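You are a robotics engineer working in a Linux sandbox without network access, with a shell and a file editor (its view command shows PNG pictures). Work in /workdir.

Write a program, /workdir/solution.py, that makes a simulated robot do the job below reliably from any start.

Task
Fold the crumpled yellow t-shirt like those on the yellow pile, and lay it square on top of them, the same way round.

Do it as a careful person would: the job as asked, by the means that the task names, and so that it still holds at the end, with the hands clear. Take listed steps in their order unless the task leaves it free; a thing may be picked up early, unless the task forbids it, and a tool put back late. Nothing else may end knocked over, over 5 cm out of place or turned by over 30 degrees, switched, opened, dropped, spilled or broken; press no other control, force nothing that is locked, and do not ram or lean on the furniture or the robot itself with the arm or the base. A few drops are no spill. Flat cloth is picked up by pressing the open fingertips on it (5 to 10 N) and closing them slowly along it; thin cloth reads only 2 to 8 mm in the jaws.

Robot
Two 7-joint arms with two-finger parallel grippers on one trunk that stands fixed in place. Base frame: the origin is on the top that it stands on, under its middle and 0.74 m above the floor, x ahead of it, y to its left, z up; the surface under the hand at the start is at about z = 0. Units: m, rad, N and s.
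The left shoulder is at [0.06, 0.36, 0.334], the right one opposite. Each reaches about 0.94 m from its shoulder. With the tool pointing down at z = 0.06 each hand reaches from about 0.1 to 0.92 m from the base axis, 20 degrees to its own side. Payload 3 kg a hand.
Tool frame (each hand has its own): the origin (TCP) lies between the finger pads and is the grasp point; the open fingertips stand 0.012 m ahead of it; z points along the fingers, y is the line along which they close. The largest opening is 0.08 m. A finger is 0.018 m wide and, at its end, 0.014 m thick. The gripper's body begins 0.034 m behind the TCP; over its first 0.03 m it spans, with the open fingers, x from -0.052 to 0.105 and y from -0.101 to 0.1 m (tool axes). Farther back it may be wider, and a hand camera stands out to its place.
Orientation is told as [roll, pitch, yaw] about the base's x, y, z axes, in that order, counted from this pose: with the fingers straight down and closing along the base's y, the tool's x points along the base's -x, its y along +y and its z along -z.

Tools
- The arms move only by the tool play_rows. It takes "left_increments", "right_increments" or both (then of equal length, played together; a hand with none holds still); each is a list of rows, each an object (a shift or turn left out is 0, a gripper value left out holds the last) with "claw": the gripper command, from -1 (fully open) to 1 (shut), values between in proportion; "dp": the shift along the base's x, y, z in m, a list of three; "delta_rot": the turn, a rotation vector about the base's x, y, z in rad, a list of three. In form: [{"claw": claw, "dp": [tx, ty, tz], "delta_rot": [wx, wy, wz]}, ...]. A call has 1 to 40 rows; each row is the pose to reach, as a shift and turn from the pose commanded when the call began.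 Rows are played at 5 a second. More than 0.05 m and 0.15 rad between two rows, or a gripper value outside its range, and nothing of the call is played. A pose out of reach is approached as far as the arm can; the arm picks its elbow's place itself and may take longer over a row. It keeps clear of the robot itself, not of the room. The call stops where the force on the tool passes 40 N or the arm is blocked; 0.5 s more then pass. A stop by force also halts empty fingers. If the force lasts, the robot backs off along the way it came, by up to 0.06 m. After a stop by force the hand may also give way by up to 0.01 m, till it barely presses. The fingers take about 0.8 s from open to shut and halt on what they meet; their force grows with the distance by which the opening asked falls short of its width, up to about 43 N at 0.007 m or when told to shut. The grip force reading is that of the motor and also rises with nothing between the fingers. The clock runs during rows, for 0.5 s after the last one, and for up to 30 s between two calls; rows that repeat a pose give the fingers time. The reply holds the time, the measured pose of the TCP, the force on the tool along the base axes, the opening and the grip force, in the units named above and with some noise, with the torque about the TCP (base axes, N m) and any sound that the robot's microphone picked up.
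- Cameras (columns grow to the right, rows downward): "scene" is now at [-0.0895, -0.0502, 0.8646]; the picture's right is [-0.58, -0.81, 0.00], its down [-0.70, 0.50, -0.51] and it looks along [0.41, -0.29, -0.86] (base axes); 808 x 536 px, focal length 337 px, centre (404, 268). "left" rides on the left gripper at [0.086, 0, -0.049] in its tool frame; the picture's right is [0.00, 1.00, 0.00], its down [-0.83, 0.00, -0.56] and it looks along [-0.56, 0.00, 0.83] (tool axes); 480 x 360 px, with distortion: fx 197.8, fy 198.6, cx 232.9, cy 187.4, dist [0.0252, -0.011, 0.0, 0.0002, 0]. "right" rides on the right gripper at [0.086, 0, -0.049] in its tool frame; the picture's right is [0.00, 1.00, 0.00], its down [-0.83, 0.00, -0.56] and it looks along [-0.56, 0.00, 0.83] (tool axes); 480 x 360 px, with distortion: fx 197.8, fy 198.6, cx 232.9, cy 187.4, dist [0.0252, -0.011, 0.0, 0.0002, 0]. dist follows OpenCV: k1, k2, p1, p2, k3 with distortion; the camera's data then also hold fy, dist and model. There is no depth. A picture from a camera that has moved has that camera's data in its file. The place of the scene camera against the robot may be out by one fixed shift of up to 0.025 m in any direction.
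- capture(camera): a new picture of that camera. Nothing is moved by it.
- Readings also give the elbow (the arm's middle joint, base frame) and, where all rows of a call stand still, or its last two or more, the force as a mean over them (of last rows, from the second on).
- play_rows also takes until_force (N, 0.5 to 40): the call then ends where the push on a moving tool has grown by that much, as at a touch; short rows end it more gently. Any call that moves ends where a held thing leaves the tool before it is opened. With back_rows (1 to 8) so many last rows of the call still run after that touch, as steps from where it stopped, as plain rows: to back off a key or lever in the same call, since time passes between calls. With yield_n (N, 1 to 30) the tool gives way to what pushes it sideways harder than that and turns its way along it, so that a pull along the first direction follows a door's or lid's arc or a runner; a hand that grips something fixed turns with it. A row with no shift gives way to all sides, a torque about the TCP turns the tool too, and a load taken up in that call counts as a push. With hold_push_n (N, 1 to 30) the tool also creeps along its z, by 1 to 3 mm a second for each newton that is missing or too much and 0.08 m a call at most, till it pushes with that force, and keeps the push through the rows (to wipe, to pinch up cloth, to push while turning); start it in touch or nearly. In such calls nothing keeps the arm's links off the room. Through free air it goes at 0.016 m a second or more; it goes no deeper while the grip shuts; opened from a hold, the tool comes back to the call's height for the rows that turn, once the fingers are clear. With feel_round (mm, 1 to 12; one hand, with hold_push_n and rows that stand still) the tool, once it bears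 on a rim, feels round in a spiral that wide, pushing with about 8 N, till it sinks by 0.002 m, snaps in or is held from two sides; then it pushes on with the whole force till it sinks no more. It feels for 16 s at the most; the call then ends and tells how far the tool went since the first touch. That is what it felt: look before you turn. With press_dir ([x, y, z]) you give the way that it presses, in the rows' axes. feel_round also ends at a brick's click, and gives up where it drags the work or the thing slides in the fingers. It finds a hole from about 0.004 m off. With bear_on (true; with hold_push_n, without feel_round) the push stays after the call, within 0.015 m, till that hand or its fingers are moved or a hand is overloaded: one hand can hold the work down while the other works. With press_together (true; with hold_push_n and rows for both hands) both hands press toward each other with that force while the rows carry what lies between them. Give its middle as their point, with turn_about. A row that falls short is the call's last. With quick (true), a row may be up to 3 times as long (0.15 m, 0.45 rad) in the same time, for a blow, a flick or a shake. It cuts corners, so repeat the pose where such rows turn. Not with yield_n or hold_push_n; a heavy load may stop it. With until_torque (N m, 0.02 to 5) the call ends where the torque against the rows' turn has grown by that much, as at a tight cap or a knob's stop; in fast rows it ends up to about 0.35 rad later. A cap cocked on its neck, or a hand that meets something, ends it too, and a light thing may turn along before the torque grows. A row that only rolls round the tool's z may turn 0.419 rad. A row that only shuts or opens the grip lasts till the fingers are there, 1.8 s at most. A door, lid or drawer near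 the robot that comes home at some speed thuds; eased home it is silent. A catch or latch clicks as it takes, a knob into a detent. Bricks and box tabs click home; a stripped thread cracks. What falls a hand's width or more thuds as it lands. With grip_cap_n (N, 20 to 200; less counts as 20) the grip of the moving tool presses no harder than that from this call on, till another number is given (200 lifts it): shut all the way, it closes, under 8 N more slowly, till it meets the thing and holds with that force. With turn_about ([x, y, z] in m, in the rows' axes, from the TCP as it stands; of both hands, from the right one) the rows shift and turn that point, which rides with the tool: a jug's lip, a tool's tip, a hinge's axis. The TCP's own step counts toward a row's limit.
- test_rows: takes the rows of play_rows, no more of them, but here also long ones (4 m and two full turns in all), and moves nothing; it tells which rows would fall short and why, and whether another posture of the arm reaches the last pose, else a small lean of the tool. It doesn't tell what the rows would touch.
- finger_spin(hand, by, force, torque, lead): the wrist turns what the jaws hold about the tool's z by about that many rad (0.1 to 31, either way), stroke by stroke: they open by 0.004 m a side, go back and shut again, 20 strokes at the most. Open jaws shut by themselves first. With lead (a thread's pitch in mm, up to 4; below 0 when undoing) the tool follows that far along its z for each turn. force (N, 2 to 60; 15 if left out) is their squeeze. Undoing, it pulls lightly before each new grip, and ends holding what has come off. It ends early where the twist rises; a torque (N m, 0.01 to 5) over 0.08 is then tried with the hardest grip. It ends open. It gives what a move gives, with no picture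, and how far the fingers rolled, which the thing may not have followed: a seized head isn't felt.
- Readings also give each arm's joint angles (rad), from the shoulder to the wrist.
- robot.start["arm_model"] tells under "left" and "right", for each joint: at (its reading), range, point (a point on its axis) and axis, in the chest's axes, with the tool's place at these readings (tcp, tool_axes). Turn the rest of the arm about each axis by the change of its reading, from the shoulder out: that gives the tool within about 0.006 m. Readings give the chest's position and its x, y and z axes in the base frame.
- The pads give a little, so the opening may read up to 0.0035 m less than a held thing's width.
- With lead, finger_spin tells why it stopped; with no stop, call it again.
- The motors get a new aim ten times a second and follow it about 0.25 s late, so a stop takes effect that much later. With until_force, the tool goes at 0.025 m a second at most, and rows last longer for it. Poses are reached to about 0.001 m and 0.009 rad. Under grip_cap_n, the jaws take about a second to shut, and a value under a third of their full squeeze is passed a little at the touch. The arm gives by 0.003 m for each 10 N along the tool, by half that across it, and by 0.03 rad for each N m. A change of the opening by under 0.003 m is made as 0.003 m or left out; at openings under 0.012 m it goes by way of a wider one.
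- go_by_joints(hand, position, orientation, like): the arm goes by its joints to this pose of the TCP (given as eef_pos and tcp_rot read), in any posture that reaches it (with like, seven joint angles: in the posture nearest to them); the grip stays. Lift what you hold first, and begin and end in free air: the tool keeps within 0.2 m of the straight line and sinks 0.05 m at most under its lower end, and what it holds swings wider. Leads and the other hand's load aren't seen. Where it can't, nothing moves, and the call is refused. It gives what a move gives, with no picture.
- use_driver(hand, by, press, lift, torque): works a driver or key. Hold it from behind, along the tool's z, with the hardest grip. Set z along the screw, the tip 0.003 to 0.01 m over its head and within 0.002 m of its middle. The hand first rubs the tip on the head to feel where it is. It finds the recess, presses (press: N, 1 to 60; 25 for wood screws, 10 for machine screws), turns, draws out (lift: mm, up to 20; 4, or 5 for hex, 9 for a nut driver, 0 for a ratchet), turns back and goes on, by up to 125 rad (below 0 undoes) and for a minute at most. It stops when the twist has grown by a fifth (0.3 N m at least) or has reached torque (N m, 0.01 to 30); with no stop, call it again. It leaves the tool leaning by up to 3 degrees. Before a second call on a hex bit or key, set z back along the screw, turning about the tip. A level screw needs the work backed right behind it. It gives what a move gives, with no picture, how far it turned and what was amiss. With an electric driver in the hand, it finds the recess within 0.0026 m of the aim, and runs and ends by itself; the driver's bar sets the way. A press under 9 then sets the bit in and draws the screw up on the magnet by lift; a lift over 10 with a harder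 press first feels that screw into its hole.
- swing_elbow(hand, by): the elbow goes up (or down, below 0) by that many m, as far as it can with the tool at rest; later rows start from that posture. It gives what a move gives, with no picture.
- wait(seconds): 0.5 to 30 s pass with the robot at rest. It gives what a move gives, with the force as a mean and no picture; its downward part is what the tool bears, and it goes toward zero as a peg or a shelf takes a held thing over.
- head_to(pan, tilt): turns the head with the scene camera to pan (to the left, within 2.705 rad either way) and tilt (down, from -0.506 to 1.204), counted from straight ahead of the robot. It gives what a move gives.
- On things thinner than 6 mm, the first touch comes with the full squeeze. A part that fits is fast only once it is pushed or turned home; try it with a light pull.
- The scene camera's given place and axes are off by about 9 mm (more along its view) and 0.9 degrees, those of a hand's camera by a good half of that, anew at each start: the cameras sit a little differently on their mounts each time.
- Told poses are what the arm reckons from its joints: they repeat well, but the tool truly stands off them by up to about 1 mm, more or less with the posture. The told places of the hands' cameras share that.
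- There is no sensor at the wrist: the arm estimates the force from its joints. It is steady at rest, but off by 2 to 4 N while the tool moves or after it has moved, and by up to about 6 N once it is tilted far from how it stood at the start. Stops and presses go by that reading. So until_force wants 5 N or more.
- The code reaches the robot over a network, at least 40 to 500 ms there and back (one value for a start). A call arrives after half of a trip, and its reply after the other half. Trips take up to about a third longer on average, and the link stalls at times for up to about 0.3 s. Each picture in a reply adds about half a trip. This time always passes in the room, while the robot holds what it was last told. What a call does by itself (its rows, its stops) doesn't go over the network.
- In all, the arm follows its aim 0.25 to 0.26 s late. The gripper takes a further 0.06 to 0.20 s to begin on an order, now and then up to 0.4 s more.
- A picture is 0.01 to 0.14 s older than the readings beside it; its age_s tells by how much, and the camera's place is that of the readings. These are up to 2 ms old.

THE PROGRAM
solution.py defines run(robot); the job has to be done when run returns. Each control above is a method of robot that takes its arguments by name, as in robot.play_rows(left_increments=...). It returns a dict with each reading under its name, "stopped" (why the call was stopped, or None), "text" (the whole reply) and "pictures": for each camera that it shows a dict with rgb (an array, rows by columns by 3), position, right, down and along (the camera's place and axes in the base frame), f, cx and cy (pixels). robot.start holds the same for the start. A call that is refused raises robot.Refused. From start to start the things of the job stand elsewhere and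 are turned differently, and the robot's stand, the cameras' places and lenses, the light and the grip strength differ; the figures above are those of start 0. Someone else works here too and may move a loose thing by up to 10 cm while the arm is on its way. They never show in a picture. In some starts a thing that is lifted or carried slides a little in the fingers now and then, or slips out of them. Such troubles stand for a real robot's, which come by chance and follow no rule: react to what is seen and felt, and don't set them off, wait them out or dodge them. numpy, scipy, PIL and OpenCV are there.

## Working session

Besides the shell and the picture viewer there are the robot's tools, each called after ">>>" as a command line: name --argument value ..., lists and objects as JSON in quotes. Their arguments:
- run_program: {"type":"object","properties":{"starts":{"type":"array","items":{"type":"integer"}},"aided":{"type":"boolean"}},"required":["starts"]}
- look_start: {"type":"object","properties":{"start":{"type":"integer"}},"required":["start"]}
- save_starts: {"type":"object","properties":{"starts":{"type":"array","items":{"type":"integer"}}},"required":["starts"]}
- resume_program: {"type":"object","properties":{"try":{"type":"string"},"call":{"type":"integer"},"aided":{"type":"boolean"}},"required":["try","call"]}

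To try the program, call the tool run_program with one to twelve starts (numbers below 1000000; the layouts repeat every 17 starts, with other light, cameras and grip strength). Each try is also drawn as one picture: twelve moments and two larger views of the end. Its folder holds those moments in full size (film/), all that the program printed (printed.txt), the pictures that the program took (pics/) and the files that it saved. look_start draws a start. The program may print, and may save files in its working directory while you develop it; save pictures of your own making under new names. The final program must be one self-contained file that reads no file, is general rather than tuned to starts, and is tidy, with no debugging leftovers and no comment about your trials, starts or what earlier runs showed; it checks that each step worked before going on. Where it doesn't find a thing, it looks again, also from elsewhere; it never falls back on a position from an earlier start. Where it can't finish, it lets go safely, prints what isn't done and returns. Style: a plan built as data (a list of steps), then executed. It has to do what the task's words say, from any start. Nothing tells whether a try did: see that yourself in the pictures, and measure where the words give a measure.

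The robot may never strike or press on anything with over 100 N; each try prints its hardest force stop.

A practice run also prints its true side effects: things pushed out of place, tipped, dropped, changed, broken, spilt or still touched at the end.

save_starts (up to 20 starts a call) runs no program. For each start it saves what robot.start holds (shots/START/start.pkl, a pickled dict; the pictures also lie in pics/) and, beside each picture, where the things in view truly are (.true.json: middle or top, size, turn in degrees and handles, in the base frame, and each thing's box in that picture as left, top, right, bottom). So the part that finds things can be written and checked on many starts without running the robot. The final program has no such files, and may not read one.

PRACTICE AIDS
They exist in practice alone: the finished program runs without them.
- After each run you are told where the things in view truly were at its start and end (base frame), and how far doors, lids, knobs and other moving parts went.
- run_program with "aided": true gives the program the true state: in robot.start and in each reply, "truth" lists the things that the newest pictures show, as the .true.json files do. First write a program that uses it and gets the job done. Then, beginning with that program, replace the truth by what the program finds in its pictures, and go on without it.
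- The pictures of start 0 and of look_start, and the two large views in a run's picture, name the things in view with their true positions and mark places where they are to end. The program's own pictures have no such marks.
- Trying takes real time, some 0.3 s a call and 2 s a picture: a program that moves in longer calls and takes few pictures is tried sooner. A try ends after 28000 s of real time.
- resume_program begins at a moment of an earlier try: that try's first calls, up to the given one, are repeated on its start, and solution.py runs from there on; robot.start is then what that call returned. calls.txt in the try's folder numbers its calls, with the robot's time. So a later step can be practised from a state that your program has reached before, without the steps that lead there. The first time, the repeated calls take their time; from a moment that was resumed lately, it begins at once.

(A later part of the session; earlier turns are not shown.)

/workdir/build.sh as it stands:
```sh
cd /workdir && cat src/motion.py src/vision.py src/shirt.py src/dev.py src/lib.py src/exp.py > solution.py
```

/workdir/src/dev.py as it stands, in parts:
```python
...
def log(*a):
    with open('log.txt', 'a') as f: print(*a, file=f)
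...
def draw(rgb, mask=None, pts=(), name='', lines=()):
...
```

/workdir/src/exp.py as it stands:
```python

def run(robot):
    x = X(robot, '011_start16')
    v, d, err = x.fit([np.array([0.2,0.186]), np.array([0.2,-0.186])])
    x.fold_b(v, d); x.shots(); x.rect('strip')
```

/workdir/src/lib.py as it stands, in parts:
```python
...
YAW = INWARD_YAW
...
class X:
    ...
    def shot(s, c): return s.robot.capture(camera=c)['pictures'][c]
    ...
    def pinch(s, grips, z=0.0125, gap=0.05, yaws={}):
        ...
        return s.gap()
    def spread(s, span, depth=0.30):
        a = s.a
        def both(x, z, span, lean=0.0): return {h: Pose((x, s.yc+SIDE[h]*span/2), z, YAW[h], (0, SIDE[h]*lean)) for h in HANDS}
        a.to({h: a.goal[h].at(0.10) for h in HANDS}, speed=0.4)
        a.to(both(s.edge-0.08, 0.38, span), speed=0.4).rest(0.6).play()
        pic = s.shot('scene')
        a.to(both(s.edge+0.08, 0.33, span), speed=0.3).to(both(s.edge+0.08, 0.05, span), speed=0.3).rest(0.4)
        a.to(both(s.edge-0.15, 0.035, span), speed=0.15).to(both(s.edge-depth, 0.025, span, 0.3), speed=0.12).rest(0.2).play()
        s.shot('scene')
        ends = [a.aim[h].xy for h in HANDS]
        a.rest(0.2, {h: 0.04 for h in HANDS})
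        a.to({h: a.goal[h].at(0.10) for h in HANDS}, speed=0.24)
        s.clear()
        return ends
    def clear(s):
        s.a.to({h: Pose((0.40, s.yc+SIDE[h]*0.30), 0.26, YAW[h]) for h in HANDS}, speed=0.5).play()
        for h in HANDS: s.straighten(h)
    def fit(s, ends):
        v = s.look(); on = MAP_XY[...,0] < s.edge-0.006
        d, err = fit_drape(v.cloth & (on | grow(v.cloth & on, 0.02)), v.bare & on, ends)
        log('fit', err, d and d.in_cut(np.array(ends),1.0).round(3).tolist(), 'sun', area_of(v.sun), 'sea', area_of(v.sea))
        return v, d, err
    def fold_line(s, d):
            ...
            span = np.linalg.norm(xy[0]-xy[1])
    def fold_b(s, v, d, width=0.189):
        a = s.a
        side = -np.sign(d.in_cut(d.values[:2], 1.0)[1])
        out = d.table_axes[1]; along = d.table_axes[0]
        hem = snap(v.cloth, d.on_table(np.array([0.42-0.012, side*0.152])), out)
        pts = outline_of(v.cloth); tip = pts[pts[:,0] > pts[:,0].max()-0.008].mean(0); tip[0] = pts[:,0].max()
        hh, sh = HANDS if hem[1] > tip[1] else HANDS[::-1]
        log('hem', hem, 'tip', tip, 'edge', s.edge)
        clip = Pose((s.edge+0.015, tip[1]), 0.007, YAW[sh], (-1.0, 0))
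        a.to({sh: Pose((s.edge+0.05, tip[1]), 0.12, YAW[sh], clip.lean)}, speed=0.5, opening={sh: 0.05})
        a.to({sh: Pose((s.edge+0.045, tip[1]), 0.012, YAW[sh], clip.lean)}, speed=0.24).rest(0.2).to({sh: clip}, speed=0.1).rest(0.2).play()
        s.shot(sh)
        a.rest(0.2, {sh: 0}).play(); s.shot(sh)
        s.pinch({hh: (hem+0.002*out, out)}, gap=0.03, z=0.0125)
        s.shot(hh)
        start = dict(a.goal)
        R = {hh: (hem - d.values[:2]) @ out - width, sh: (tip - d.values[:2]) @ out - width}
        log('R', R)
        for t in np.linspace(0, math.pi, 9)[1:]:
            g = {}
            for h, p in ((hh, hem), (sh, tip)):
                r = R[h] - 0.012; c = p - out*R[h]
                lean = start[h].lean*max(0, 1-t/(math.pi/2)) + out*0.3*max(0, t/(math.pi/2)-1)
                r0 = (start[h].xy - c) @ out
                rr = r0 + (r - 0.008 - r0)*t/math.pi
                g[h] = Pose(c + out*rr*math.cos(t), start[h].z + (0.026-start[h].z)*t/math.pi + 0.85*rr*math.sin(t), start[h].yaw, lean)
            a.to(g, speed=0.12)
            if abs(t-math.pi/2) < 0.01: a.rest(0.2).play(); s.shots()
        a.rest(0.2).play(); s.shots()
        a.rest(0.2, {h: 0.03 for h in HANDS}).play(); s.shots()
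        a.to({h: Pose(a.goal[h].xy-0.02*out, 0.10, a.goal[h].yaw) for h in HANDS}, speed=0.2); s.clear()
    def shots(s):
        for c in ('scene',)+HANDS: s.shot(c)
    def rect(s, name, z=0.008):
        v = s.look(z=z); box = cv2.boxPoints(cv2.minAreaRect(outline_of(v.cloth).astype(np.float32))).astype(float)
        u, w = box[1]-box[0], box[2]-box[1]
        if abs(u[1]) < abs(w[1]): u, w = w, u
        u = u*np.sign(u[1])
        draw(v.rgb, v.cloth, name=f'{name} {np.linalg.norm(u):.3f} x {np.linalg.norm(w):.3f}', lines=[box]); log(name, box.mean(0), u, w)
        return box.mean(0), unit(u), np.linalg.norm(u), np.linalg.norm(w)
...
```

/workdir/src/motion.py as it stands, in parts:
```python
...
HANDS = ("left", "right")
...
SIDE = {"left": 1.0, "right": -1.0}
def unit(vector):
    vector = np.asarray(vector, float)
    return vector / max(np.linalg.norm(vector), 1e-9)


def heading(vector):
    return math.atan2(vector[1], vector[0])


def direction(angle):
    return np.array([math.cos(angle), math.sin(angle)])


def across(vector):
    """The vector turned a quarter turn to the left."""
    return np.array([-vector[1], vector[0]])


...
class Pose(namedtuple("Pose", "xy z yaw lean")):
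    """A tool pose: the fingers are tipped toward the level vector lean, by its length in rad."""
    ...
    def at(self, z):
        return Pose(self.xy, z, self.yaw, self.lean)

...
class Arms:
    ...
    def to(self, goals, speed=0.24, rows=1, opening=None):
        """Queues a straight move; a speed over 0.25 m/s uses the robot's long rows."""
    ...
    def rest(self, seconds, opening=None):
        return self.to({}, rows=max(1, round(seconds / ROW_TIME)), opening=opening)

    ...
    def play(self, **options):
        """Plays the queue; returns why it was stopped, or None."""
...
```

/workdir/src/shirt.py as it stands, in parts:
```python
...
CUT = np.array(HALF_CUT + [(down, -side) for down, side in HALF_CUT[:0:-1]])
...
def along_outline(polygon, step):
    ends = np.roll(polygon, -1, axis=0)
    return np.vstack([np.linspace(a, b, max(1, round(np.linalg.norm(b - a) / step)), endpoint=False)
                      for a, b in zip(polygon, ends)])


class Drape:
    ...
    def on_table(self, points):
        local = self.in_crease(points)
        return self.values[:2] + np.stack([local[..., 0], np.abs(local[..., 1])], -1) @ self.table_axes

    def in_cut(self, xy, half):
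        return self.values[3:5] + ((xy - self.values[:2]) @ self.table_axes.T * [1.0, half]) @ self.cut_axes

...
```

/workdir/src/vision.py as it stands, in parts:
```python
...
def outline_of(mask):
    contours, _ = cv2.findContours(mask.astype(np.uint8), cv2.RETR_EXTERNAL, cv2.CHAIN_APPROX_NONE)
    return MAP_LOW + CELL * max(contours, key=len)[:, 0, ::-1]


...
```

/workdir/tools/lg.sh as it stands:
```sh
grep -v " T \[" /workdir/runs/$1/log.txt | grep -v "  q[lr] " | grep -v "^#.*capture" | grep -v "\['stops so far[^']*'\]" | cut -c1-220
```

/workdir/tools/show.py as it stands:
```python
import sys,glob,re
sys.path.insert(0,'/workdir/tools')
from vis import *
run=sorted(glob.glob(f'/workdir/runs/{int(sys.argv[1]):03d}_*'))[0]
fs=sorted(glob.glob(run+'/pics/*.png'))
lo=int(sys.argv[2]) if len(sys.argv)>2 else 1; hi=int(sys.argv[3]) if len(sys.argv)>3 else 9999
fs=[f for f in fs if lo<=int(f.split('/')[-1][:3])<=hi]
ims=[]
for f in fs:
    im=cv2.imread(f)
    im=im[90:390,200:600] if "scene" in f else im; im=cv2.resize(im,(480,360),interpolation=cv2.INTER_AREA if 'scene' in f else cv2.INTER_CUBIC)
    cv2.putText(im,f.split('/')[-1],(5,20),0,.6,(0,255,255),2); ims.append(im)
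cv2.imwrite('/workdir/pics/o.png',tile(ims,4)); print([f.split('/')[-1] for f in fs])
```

View /workdir/pics/o.png

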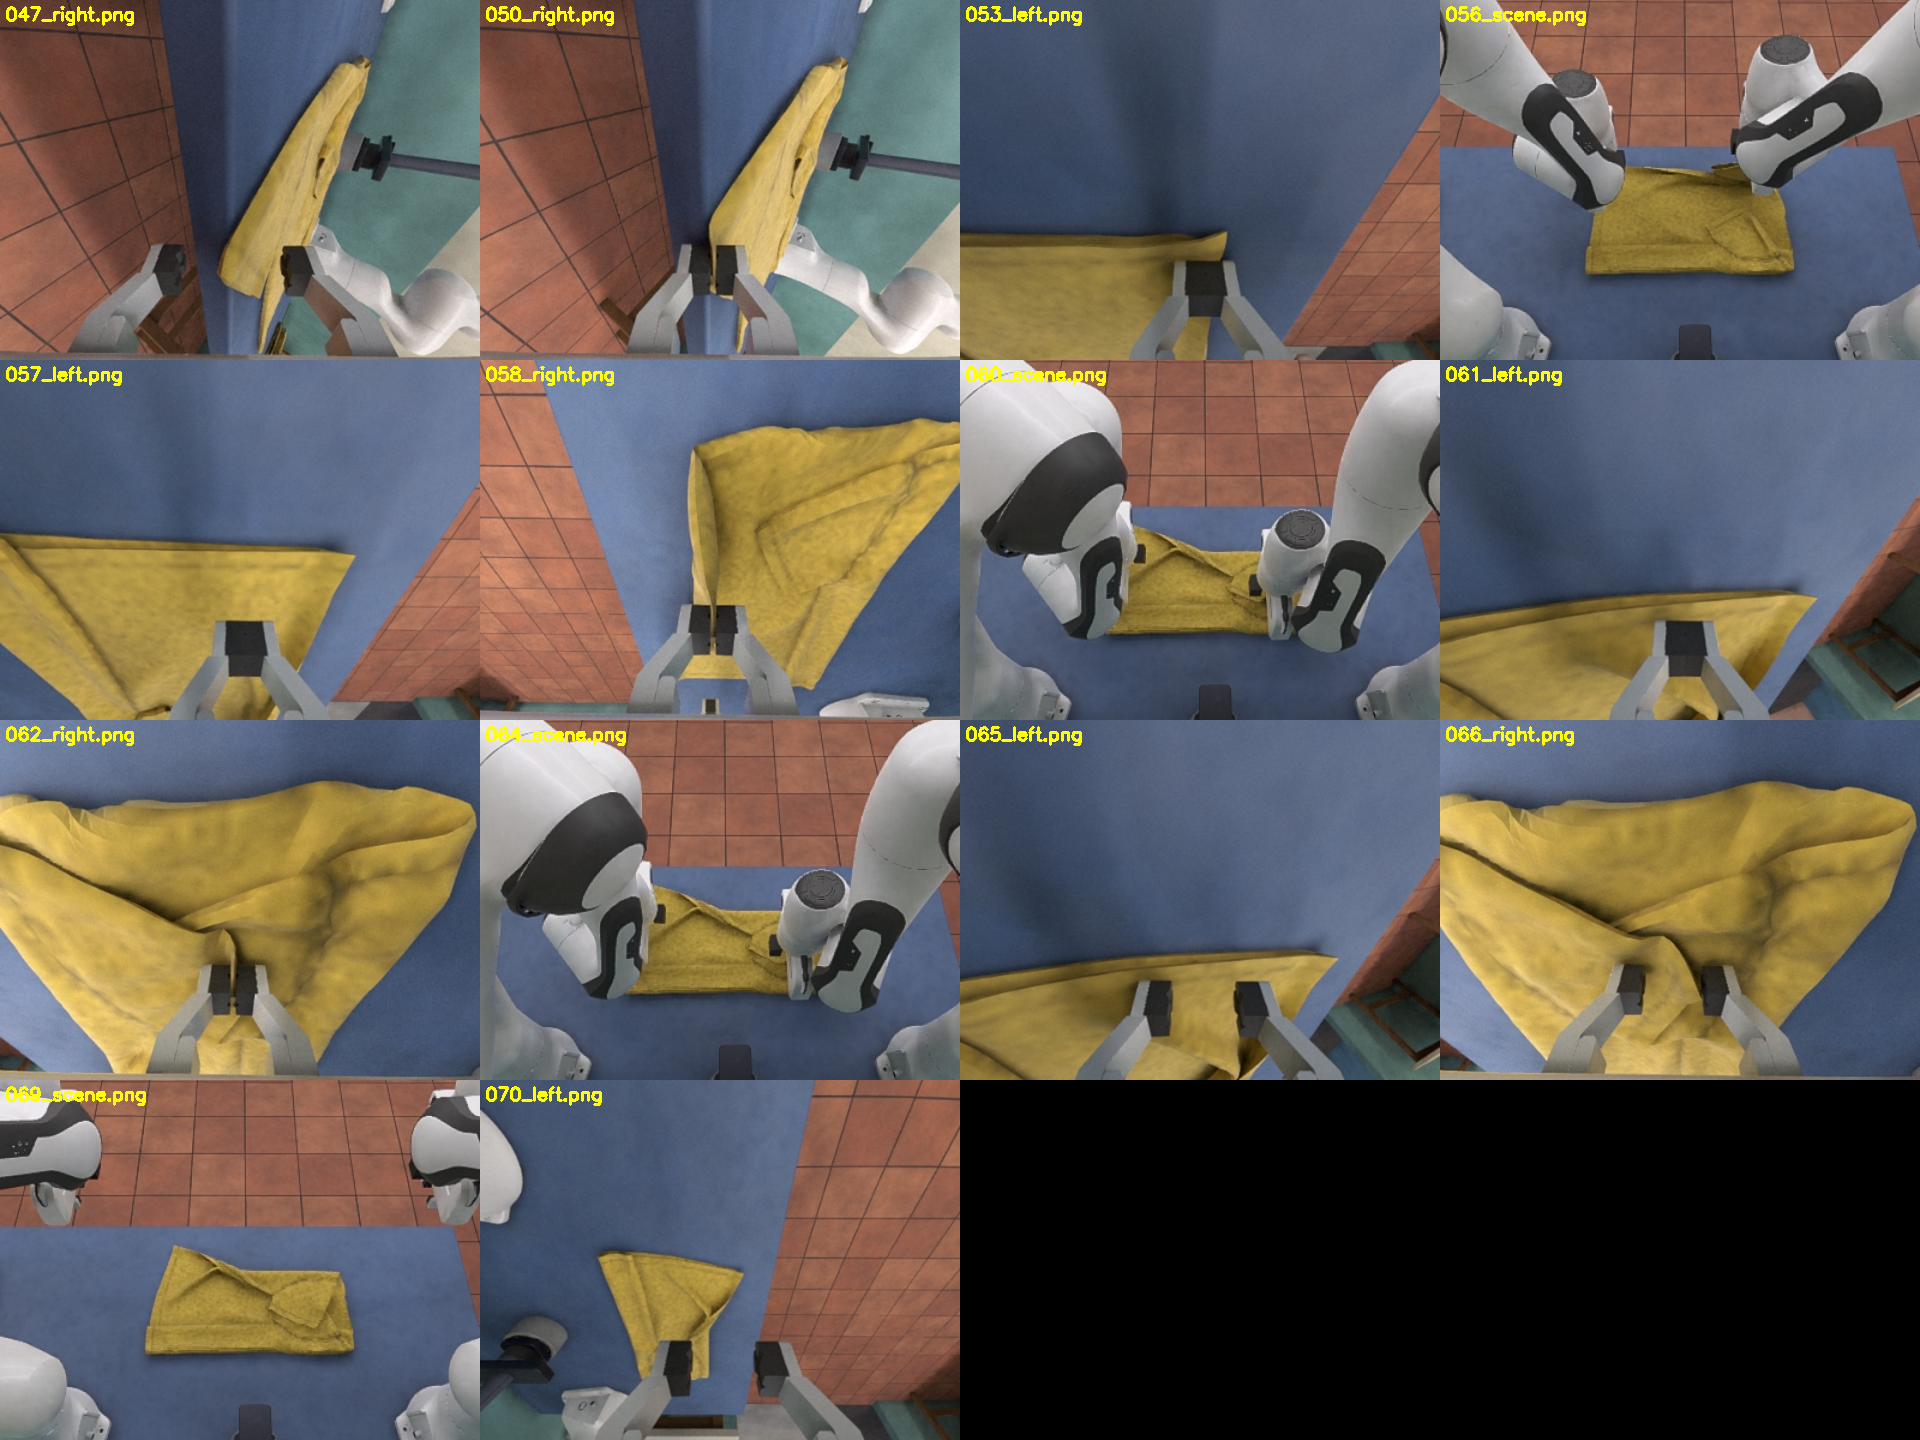

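```bash
cd /workdir && sed -n 18,30p runs/011_start9/calls.txt && python3 - <<'E'
s=open('src/lib.py').read()
i=s.index('    def spread(s'); j=s.index('    def clear(s')
s=s[:i]+'''    def spread(s, span, collar=None, probe=False):
        a = s.a
        def both(x, z, span, lean=0.0, turn=0.0):
            mid = np.array([x, s.yc]); u = direction(math.pi/2+turn)
            return {h: Pose(mid+SIDE[h]*span/2*u, z, YAW[h]+turn, SIDE[h]*lean*u) for h in HANDS}
        a.to({h: a.goal[h].at(0.10) for h in HANDS}, speed=0.4)
        a.to(both(s.edge-0.08, 0.38, span), speed=0.4).rest(0.6).play()
        pic = s.shot('scene')
        if probe:
            for k in range(1,6):
                a.to(both(s.edge-0.08, 0.38, span+0.008*k), speed=0.1).rest(0.6).play(); s.shot('scene')
            span += 0.012
        a.to(both(s.edge+0.08, 0.33, span), speed=0.3).to(both(s.edge+0.08, 0.05, span), speed=0.3).rest(0.4)
        turn, depth = 0.0, 0.30
        if collar:
            turn = 0.27*SIDE[collar]; depth = 0.24*math.cos(0.27) + (span/2+0.027)*math.sin(0.27) - 0.03
        a.to(both(s.edge-0.13, 0.035, span, 0, turn/2), speed=0.15).to(both(s.edge-depth, 0.022, span, 0.3, turn), speed=0.12).rest(0.2).play()
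        s.shot('scene')
        ends = [a.aim[h].xy for h in HANDS]
        a.rest(0.2, {h: 0.04 for h in HANDS})
        a.to({h: a.goal[h].at(0.10) for h in HANDS}, speed=0.24)
        s.clear()
        return ends
'''+s[j:]
i=s.index('    def fold_b('); j=s.index('    def shots(')
s=s[:i]+'''    def fold_b(s, v, d, width=0.189):
        a = s.a
        side = -np.sign(d.in_cut(d.values[:2], 1.0)[1])
        out = d.table_axes[1]; pts = outline_of(v.cloth); ends = []
        for k, off in (((0.42, side*0.152), 0.02), ((0.115, side*0.25), 0.0)):
            p = d.on_table(np.array(k)); near = pts[np.abs(pts[:,1]-p[1]) < 0.05]
            tip = near[near[:,0] > near[:,0].max()-0.005].mean(0)
            y = tip[1] if not off else near[near[:,0] > s.edge, 1][np.abs(near[near[:,0] > s.edge, 1]-s.yc).argmax()] - np.sign(tip[1]-s.yc)*0.026
            ends.append(np.array([pts[np.abs(pts[:,1]-y) < 0.003, 0].max(), y]))
        ends = dict(zip(HANDS, sorted(ends, key=lambda p: -p[1])))
        log('ends', ends, 'edge', s.edge); draw(v.rgb, v.cloth, ends.values(), 'clip', [d.on_table(along_outline(CUT,0.01))])
        def clips(dx, z): return {h: Pose((s.edge+dx, ends[h][1]), z, YAW[h], (-1.0, 0)) for h in HANDS}
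        a.to(clips(0.04, 0.12), speed=0.5, opening={h: 0.05 for h in HANDS})
        a.to(clips(0.04, 0.014), speed=0.24).rest(0.2).to(clips(0.015, 0.007), speed=0.1).rest(0.2).play()
        s.shots()
        a.rest(0.2, {h: 0 for h in HANDS}).play(); s.shots()
        start = dict(a.goal)
        R = {h: (start[h].xy - d.values[:2]) @ out - width for h in HANDS}
        log('R', R)
        turn = heading(out)
        for t in np.linspace(0, math.pi, 9)[1:]:
            g = {}
            for h in HANDS:
                c = start[h].xy - out*R[h]; f = t/math.pi
                lean = start[h].lean*max(0, 1-2*f) + out*0.3*max(0, 2*f-1)
                rr = R[h] - 0.008*f
                g[h] = Pose(c + out*rr*math.cos(t), start[h].z + (0.024-start[h].z)*f + 0.85*rr*math.sin(t), start[h].yaw + 2*turn*f, lean)
            a.to(g, speed=0.12)
        a.rest(0.2).play(); s.shots()
        a.rest(0.2, {h: 0.03 for h in HANDS})
        a.to({h: Pose(a.goal[h].xy-0.02*out, 0.10, a.goal[h].yaw) for h in HANDS}, speed=0.2); s.clear()
'''+s[j:]
open('src/lib.py','w').write(s)
open('src/exp.py','w').write('''
def run(robot):
    x = X(robot, '011_start9'); s = x
    v, d, err = x.fit([np.array([0.2,0.186]), np.array([0.2,-0.186])])
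    pick = s.fold_line(d); xy = pick[1][np.argsort(-pick[1][:,1])]
    along = unit(xy[0]-xy[1]); turn = heading(along) - math.pi/2
    s.pinch({h: (p, across(along)) for h, p in zip(HANDS, xy)}, gap=0.03, z=0.013, yaws={h: YAW[h]+turn for h in HANDS})
    ends = s.spread(np.linalg.norm(xy[0]-xy[1]), 'right', True)
    v, d, err = s.fit(ends)
    x.fold_b(v, d); x.shots(); x.rect('strip')
''')
E
sh build.sh
```

```text
18 21.6 s play_rows
19 24.6 s play_rows
20 24.7 s capture
21 31.3 s play_rows
22 31.4 s capture
23 34.0 s play_rows
24 35.3 s go_by_joints
25 35.3 s capture
26 39.2 s play_rows
27 44.8 s play_rows
28 47.1 s play_rows
29 47.2 s capture
30 53.0 s play_rows
```

>>> resume_program --try "011_start9" --call 23 --aided true

```text
start 9: the program ran to its end; ended at 87 s after 39 calls; force stops 0; side effects: none; picture: runs/015_start9/film.png
truly, at the start (base frame, m): yellow t-shirt middle [0.285, -0.027, 0.026], its own corners (two of the hem, then the upper outer ends) [[0.267, -0.025, 0.001], [0.312, -0.073, 0.001], [0.342, -0.103, 0.005], [0.204, 0.03, 0.001]], the middle of its top edge [0.312, -0.139, 0.001], 24% lying open; folded yellow t-shirt middle [0.305, 0.355, 0.031], turned 91.0 degrees
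truly, at the end (base frame, m): yellow t-shirt middle [0.342, -0.064, 0.007], its own corners (two of the hem, then the upper outer ends) [[0.339, 0.18, 0.005], [0.39, 0.106, 0.013], [0.49, -0.236, 0.003], [0.338, -0.15, 0.022]], the middle of its top edge [0.238, -0.214, 0.002], 64% lying open; folded yellow t-shirt middle [0.305, 0.355, 0.031], turned 91.0 degrees; folded yellow t-shirt middle [0.295, 0.351, 0.01], turned 89.0 degrees
```

```bash
cd /workdir; sh tools/lg.sh 015_start9;  python3 tools/show.py 15 28 99
```

```text
fit 0.005872967027825583 [[0.388, 0.121], [0.038, -0.005]] sun 0.001236 sea 0.004452
#2 play_rows  real 10 clock 38.7 
      l [0.4076, 0.1316, 0.0151] [0.003, 0.0, -1.911] F[-1.8, -0.6, 7.6] w0.03 g0.2
      r [0.2818, -0.2173, 0.017] [0.0, 0.286, 1.218] F[0.4, -1.1, 6.1] w0.0297 g0.0
#3 play_rows  real 40 clock 45.0 
      l [0.4077, 0.1321, 0.0152] [0.006, -0.003, -1.913] F[-1.2, -2.7, 6.7] w0.0021 g42.7
      r [0.2813, -0.2171, 0.0169] [0.002, 0.288, 1.22] F[-2.3, -1.2, 7.1] w0.0048 g4.6
#4 play_rows  real 52 clock 47.4 
      l [0.4201, 0.1862, 0.3802] [0.0, 0.002, -1.569] F[-1.4, -0.7, -1.9] w0.0021 g42.5
      r [0.4197, -0.1859, 0.3801] [0.0, 0.002, 1.567] F[1.6, -1.9, -0.5] w0.0027 g43.3
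#6 play_rows  real 57 clock 48.9 
      l [0.4199, 0.1894, 0.3802] [0.0, 0.002, -1.569] F[-0.4, -2.7, 0.0] w0.0021 g43.0
      r [0.42, -0.19, 0.38] [0.0, 0.002, 1.567] F[1.8, -1.2, -0.2] w0.0027 g42.8
#8 play_rows  real 63 clock 50.4 
      l [0.4198, 0.1944, 0.3799] [0.0, 0.002, -1.569] F[-1.1, -3.5, 0.0] w0.0021 g42.9
      r [0.4198, -0.1937, 0.3798] [0.0, 0.002, 1.567] F[1.1, 0.1, -0.1] w0.0027 g42.9
#10 play_rows  real 68 clock 51.8 
      l [0.4201, 0.1983, 0.3797] [0.0, 0.002, -1.569] F[-1.7, -3.9, 0.2] w0.0021 g42.6
      r [0.42, -0.1978, 0.3802] [0.0, 0.002, 1.567] F[0.6, -0.8, 0.2] w0.0027 g43.0
#12 play_rows  real 75 clock 53.3 
      l [0.4202, 0.2014, 0.3805] [0.0, 0.002, -1.569] F[-2.2, -3.6, -0.5] w0.0021 g42.8
      r [0.4201, -0.2021, 0.3801] [0.0, 0.002, 1.567] F[1.9, 0.6, -1.0] w0.0027 g42.7
#14 play_rows  real 80 clock 54.8 
      l [0.42, 0.2057, 0.3802] [0.0, 0.002, -1.569] F[-2.4, -4.3, -0.9] w0.0021 g43.4
      r [0.4199, -0.2057, 0.3805] [0.0, 0.0, 1.567] F[2.3, -0.1, -2.2] w0.0027 g42.8
#16 play_rows  real 110 clock 60.7 
      l [0.2918, 0.1854, 0.0222] [0.002, 0.305, -1.841] F[0.8, -1.2, -0.1] w0.0021 g42.2
      r [0.1886, -0.185, 0.0232] [0.284, 0.374, 1.356] F[1.7, -1.2, 1.6] w0.0027 g43.2
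#18 play_rows  real 118 clock 63.7 
      l [0.4006, 0.2993, 0.2604] [0.0, -0.004, -1.569] F[-2.6, -1.6, -0.1] w0.0399 g0.1
      r [0.3999, -0.2998, 0.2605] [0.005, 0.002, 1.565] F[0.3, -0.4, -1.2] w0.0399 g0.0
#19 go_by_joints  real 121 clock 69.0 
      l [0.4008, 0.2993, 0.2606] [0.0, -0.005, -1.573] F[-2.2, -3.5, 0.5] w0.0399 g0.1
      r [0.4001, -0.2997, 0.2604] [0.004, 0.005, 1.565] F[0.0, -0.3, -1.2] w0.0399 g0.0
#20 go_by_joints  real 122 clock 70.1 
      l [0.4008, 0.2992, 0.2605] [-0.002, -0.005, -1.573] F[-2.1, -3.3, 0.5] w0.0399 g0.0
      r [0.4004, -0.2996, 0.2601] [0.004, 0.004, 1.565] F[0.9, -0.7, -0.6] w0.0399 g0.1
fit 0.004005540593844803 [[0.402, 0.117], [0.024, 0.045]] sun 0.0 sea 0.0
ends {'left': array([0.512, 0.064]), 'right': array([ 0.498, -0.215])} edge 0.5
#22 play_rows  real 127 clock 74.5 
      l [0.5157, 0.0632, 0.0072] [-1.0, -0.002, -1.567] F[-1.6, -0.1, -0.9] w0.0501 g0.0
      r [0.5154, -0.2141, 0.0074] [1.005, 0.003, 1.575] F[1.9, -0.4, 0.8] w0.0498 g0.0
#26 play_rows  real 134 clock 76.4 
      l [0.5197, 0.0639, 0.0094] [-0.997, -0.004, -1.562] F[4.8, 0.4, 2.2] w0.003 g43.0
      r [0.5197, -0.2149, 0.0082] [0.997, 0.004, 1.571] F[11.2, -1.1, 0.8] w0.0 g31.4
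R {'left': np.float64(0.06629070419556726), 'right': np.float64(0.13864893616119567)}
#30 play_rows  real 156 clock 81.9 
      l [0.3951, 0.0955, 0.0241] [0.29, 0.071, -2.086] F[-0.9, -1.1, 1.0] w0.0027 g42.5
      r [0.2551, -0.145, 0.0243] [0.04, 0.119, 1.045] F[-0.5, 1.9, 0.8] w0.0 g30.7
#34 play_rows  real 167 clock 85.1 
      l [0.3997, 0.2995, 0.2603] [-0.004, -0.004, -1.573] F[-0.5, -2.7, 0.2] w0.0297 g0.1
      r [0.3998, -0.2996, 0.2605] [0.006, 0.002, 1.566] F[1.0, -0.9, -0.4] w0.03 g0.1
#35 go_by_joints  real 167 clock 86.2 
      l [0.4, 0.2994, 0.2605] [-0.004, -0.002, -1.573] F[-0.5, -2.5, -0.2] w0.0297 g0.0
      r [0.3999, -0.2999, 0.2603] [0.005, 0.003, 1.564] F[0.9, -1.2, -0.1] w0.03 g0.1
strip [ 0.38184422 -0.04443976] [0.11318457 0.41029394] [ 0.30897011 -0.08523315]
['030_scene.png', '035_scene.png', '037_scene.png', '039_scene.png', '041_scene.png', '043_scene.png', '045_scene.png', '048_scene.png', '053_scene.png', '055_scene.png', '056_left.png', '057_right.png', '059_scene.png', '060_left.png', '061_right.png', '064_scene.png', '065_left.png', '066_right.png', '069_scene.png', '070_left.png', '071_right.png', '072_scene.png']
```

View /workdir/pics/o.png

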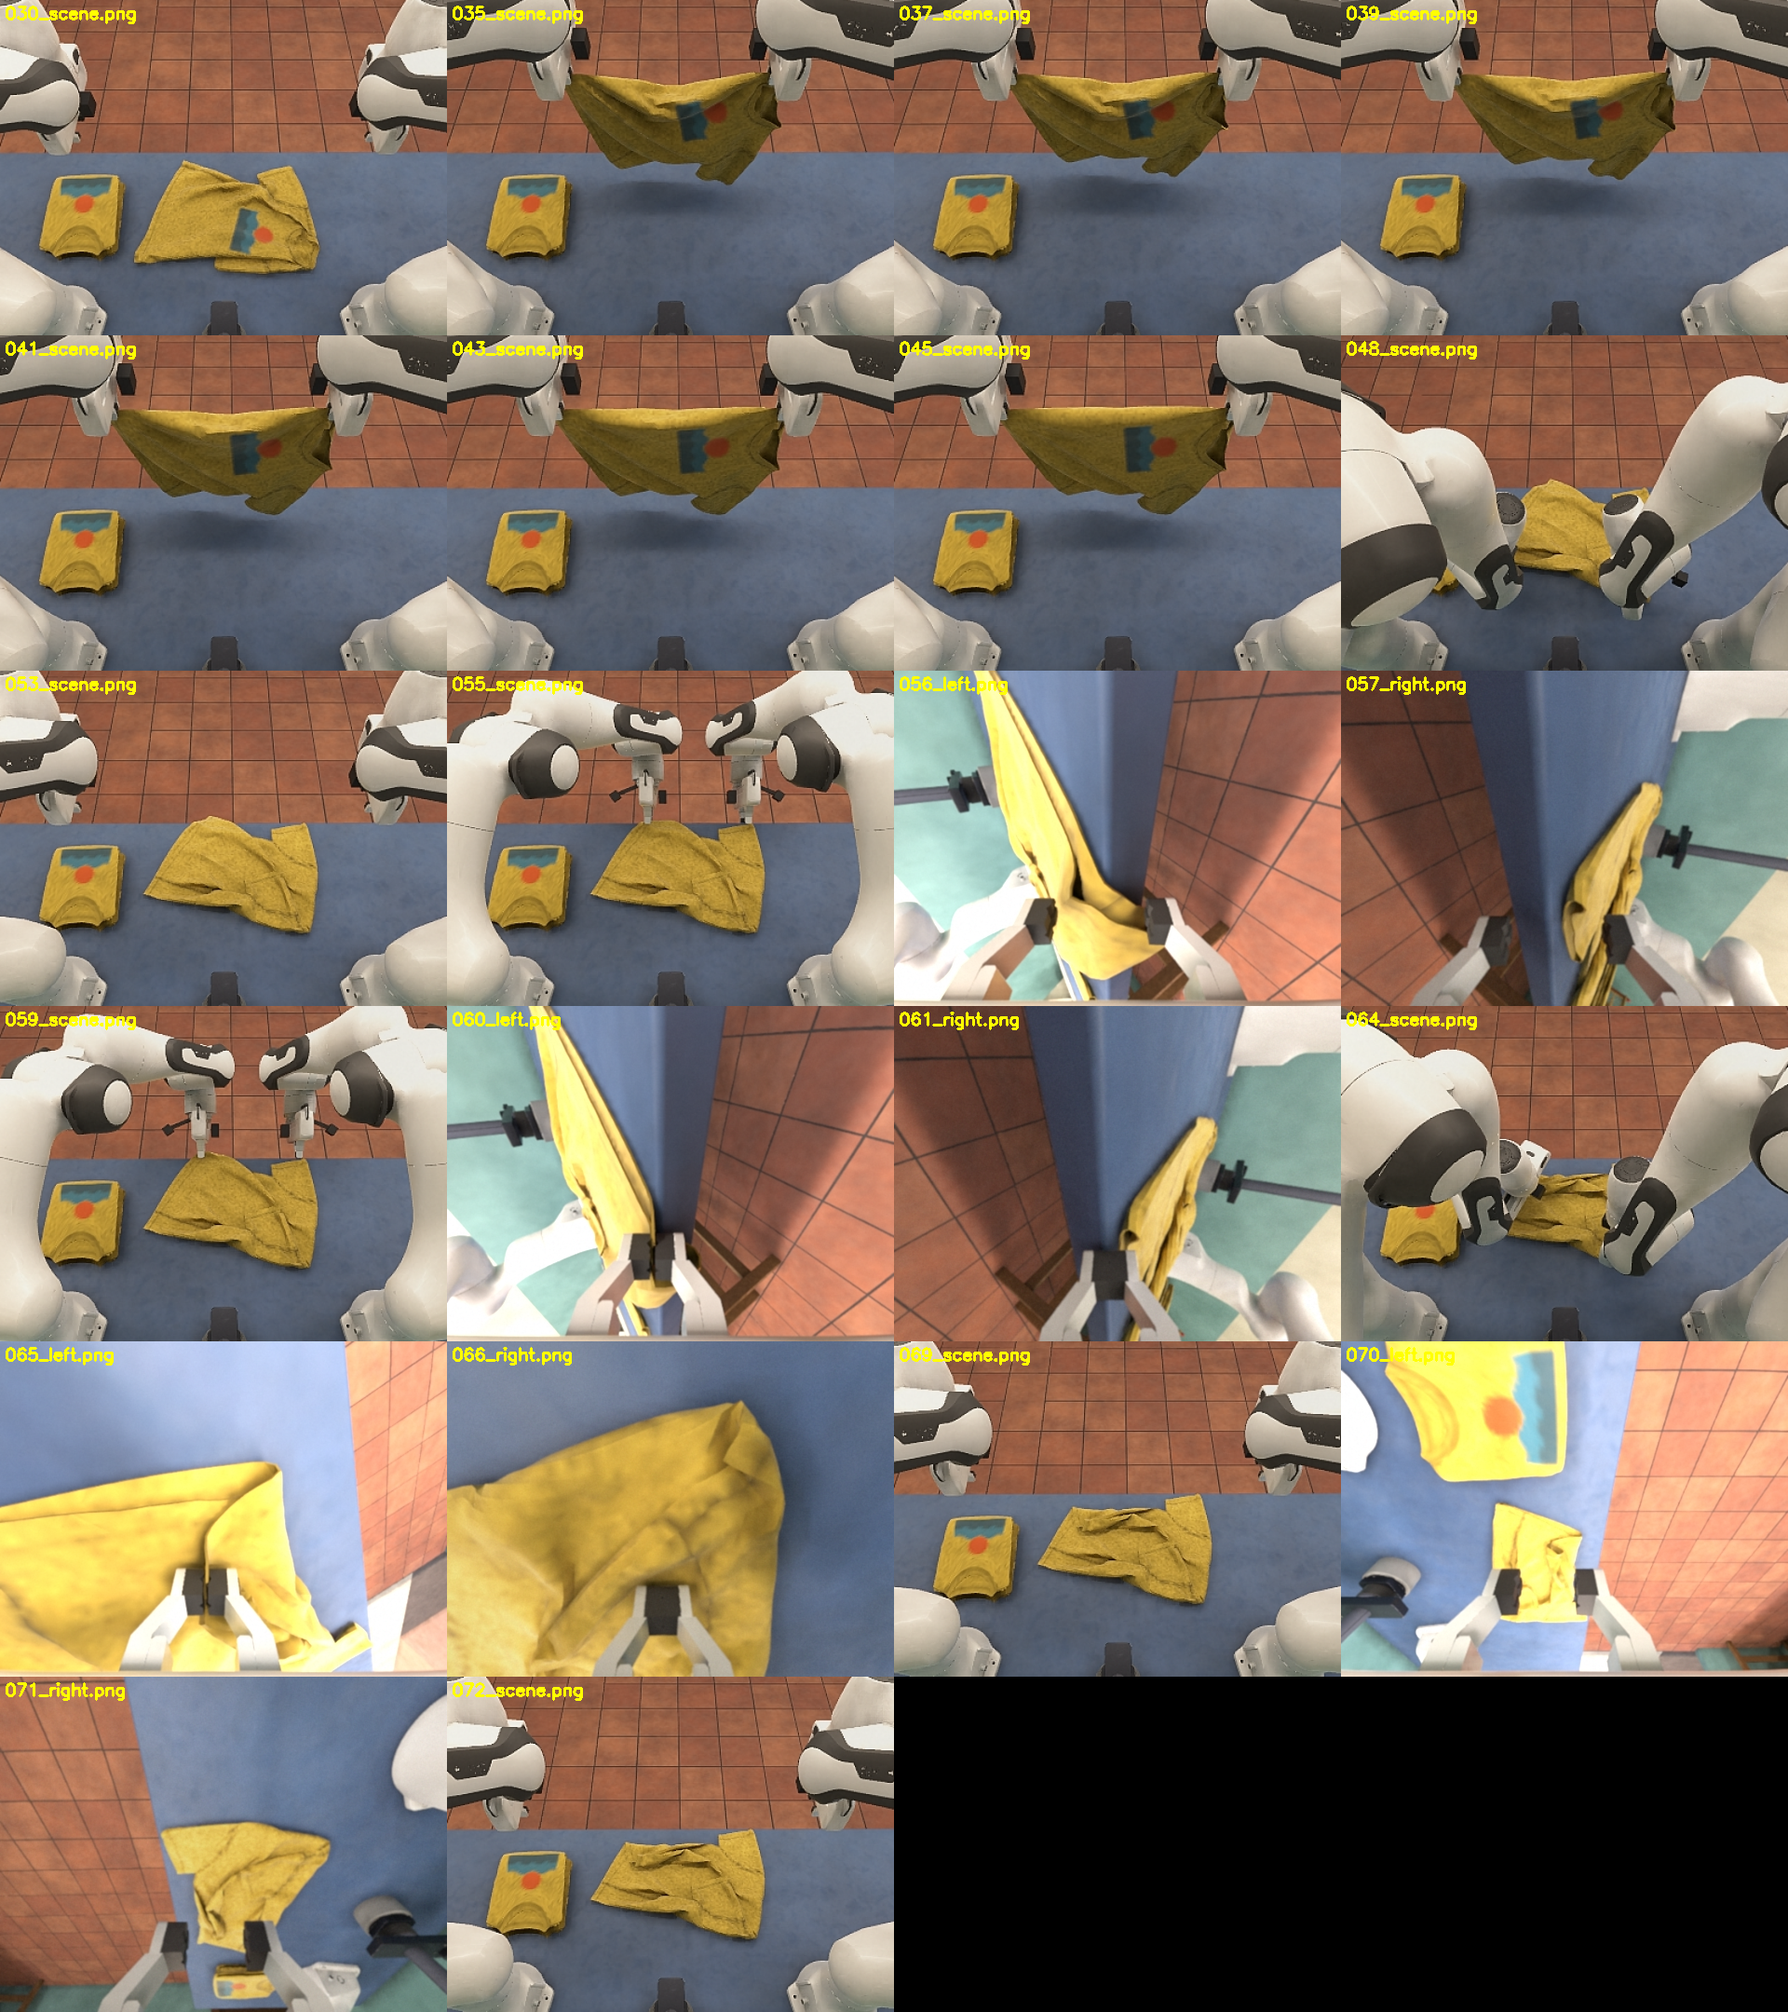

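```bash
cd /workdir && python3 tools/zoom.py - 0.003 0.12 0.58 -0.32 0.28 runs/015_start9/pics/{030_scene,053_scene}.png runs/011_start9/pics/042_scene.png runs/011_start16/pics/030_scene.png runs/011_start3/pics/031_scene.png runs/011_start5/pics/030_scene.png 2>&1 | tail -3; ls runs/011_start{9,3,5}/pics | grep scene.png | tr '\n' ' '
```

```text
    c=json.load(open(png[:-4]+'.json')); c['rgb']=cv2.imread(png)[...,::-1]; return c
                ~~~~^^^^^^^^^^^^^^^^^^
FileNotFoundError: [Errno 2] No such file or directory: 'runs/011_start9/pics/042_scene.json'
000_scene.png 007_scene.png 010_scene.png 018_scene.png 024_scene.png 027_scene.png 030_scene.png 035_scene.png 038_scene.png 043_scene.png 048_scene.png 051_scene.png 056_scene.png 000_scene.png 007_scene.png 010_scene.png 018_scene.png 024_scene.png 027_scene.png 030_scene.png 035_scene.png 038_scene.png 042_scene.png 047_scene.png 050_scene.png 055_scene.png 000_scene.png 007_scene.png 010_scene.png 017_scene.png 023_scene.png 026_scene.png 029_scene.png 034_scene.png 037_scene.png 041_scene.png 046_scene.png 049_scene.png 053_scene.png 
```

```bash
cd /workdir && python3 tools/zoom.py - 0.003 0.12 0.58 -0.32 0.28 runs/015_start9/pics/{030_scene,053_scene}.png runs/011_start9/pics/041_scene.png runs/011_start16/pics/030_scene.png runs/011_start3/pics/030_scene.png runs/011_start5/pics/030_scene.png; grep -A1 pick runs/011_start{9,16,3,5}/log.txt | cut -c1-150
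```

```text
runs/011_start9/log.txt:pick (np.float64(0.0743420686290254), array([[ 0.40790106,  0.1321564 ],
runs/011_start9/log.txt-       [ 0.28017541, -0.21829353]]))
--
runs/011_start9/log.txt:pick (np.float64(0.06340951490136237), array([[ 0.37775157,  0.1753268 ],
runs/011_start9/log.txt-       [ 0.34090209, -0.19584851]]))
--
runs/011_start9/log.txt:pick (np.float64(0.08770437600968208), array([[ 0.38983609,  0.18570892],
runs/011_start9/log.txt-       [ 0.35869111, -0.18598853]]))
--
runs/011_start16/log.txt:pick (np.float64(0.09001688685393643), array([[ 0.41807996,  0.13451194],
runs/011_start16/log.txt-       [ 0.29758748, -0.21849027]]))
--
runs/011_start16/log.txt:pick (np.float64(0.07905545319198465), array([[ 0.3866281 ,  0.1883563 ],
runs/011_start16/log.txt-       [ 0.36856356, -0.184206  ]]))
--
runs/011_start16/log.txt:pick (np.float64(0.08511563864738955), array([[ 0.38911775,  0.18841698],
runs/011_start16/log.txt-       [ 0.37632696, -0.18436365]]))
--
runs/011_start3/log.txt:pick (np.float64(0.06856892098459642), array([[ 0.41043583,  0.14196608],
runs/011_start3/log.txt-       [ 0.30340752, -0.21534883]]))
--
runs/011_start3/log.txt:pick (np.float64(0.06870276283776346), array([[ 0.36884799,  0.19078615],
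runs/011_start3/log.txt-       [ 0.36354908, -0.18217621]]))
--
runs/011_start3/log.txt:pick (np.float64(0.09057163760075931), array([[ 0.38479163,  0.18740181],
runs/011_start3/log.txt-       [ 0.37209086, -0.18538189]]))
--
runs/011_start5/log.txt:pick (np.float64(0.0530566232442867), array([[ 0.40671659,  0.13972786],
runs/011_start5/log.txt-       [ 0.29579436, -0.21639748]]))
--
runs/011_start5/log.txt:pick (np.float64(0.0747827402168176), array([[ 0.37944567,  0.19472523],
runs/011_start5/log.txt-       [ 0.37555334, -0.17825446]]))
--
runs/011_start5/log.txt:pick (np.float64(0.10696198134019687), array([[ 0.40376563,  0.17952647],
runs/011_start5/log.txt-       [ 0.38397613, -0.19294819]]))
```

View /workdir/pics/o.png

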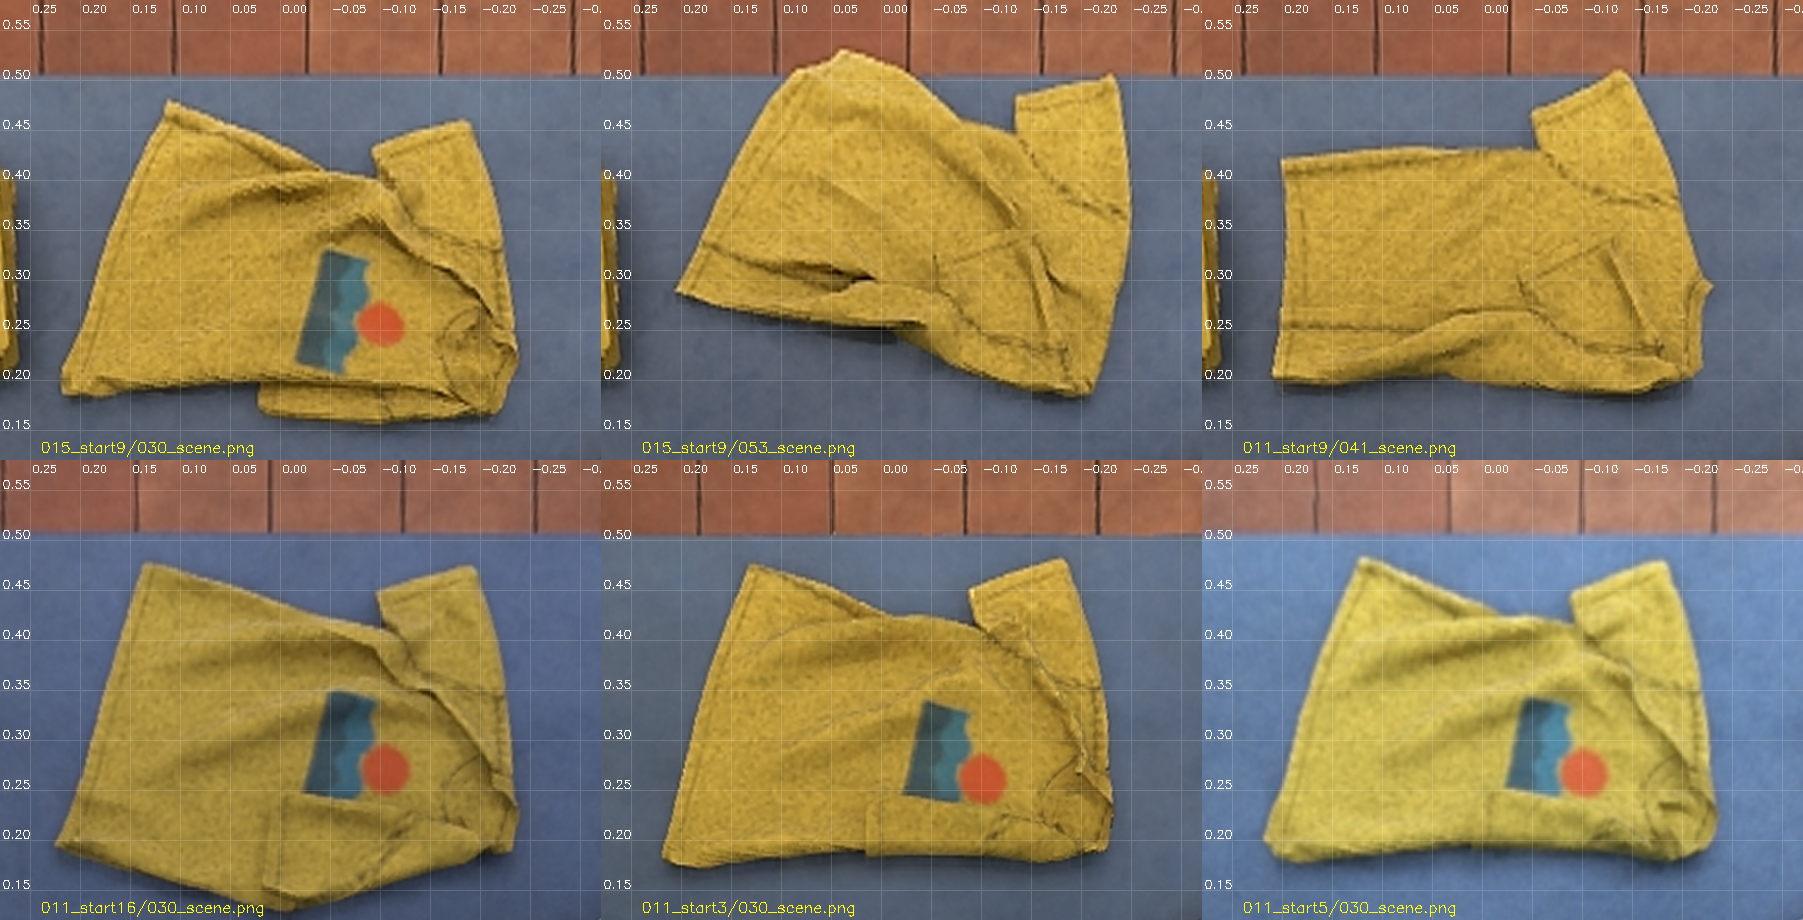

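```bash
cd /workdir && python3 tools/zoom.py - 0.005 0.16 0.5 -0.26 0.26 runs/013_start16/pics/{068_scene,069_left}.png runs/014_start16/pics/{069_scene,071_right}.png; python3 - <<'E'
import cv2,numpy as np
a=[cv2.imread(f'/workdir/runs/013_start16/pics/{n}.png')[150:330,130:370] for n in ('053_left','057_left','061_left','065_left')]
b=cv2.resize(np.hstack(a),None,fx=1.9,fy=1.9,interpolation=cv2.INTER_CUBIC); o=cv2.imread('/workdir/pics/o.png')
w=max(b.shape[1],o.shape[1]); p=lambda i:np.pad(i,((0,0),(0,w-i.shape[1]),(0,0)))
cv2.imwrite('/workdir/pics/o.png',np.vstack([p(o),p(b)]))
E
```

```text
(no output)
```

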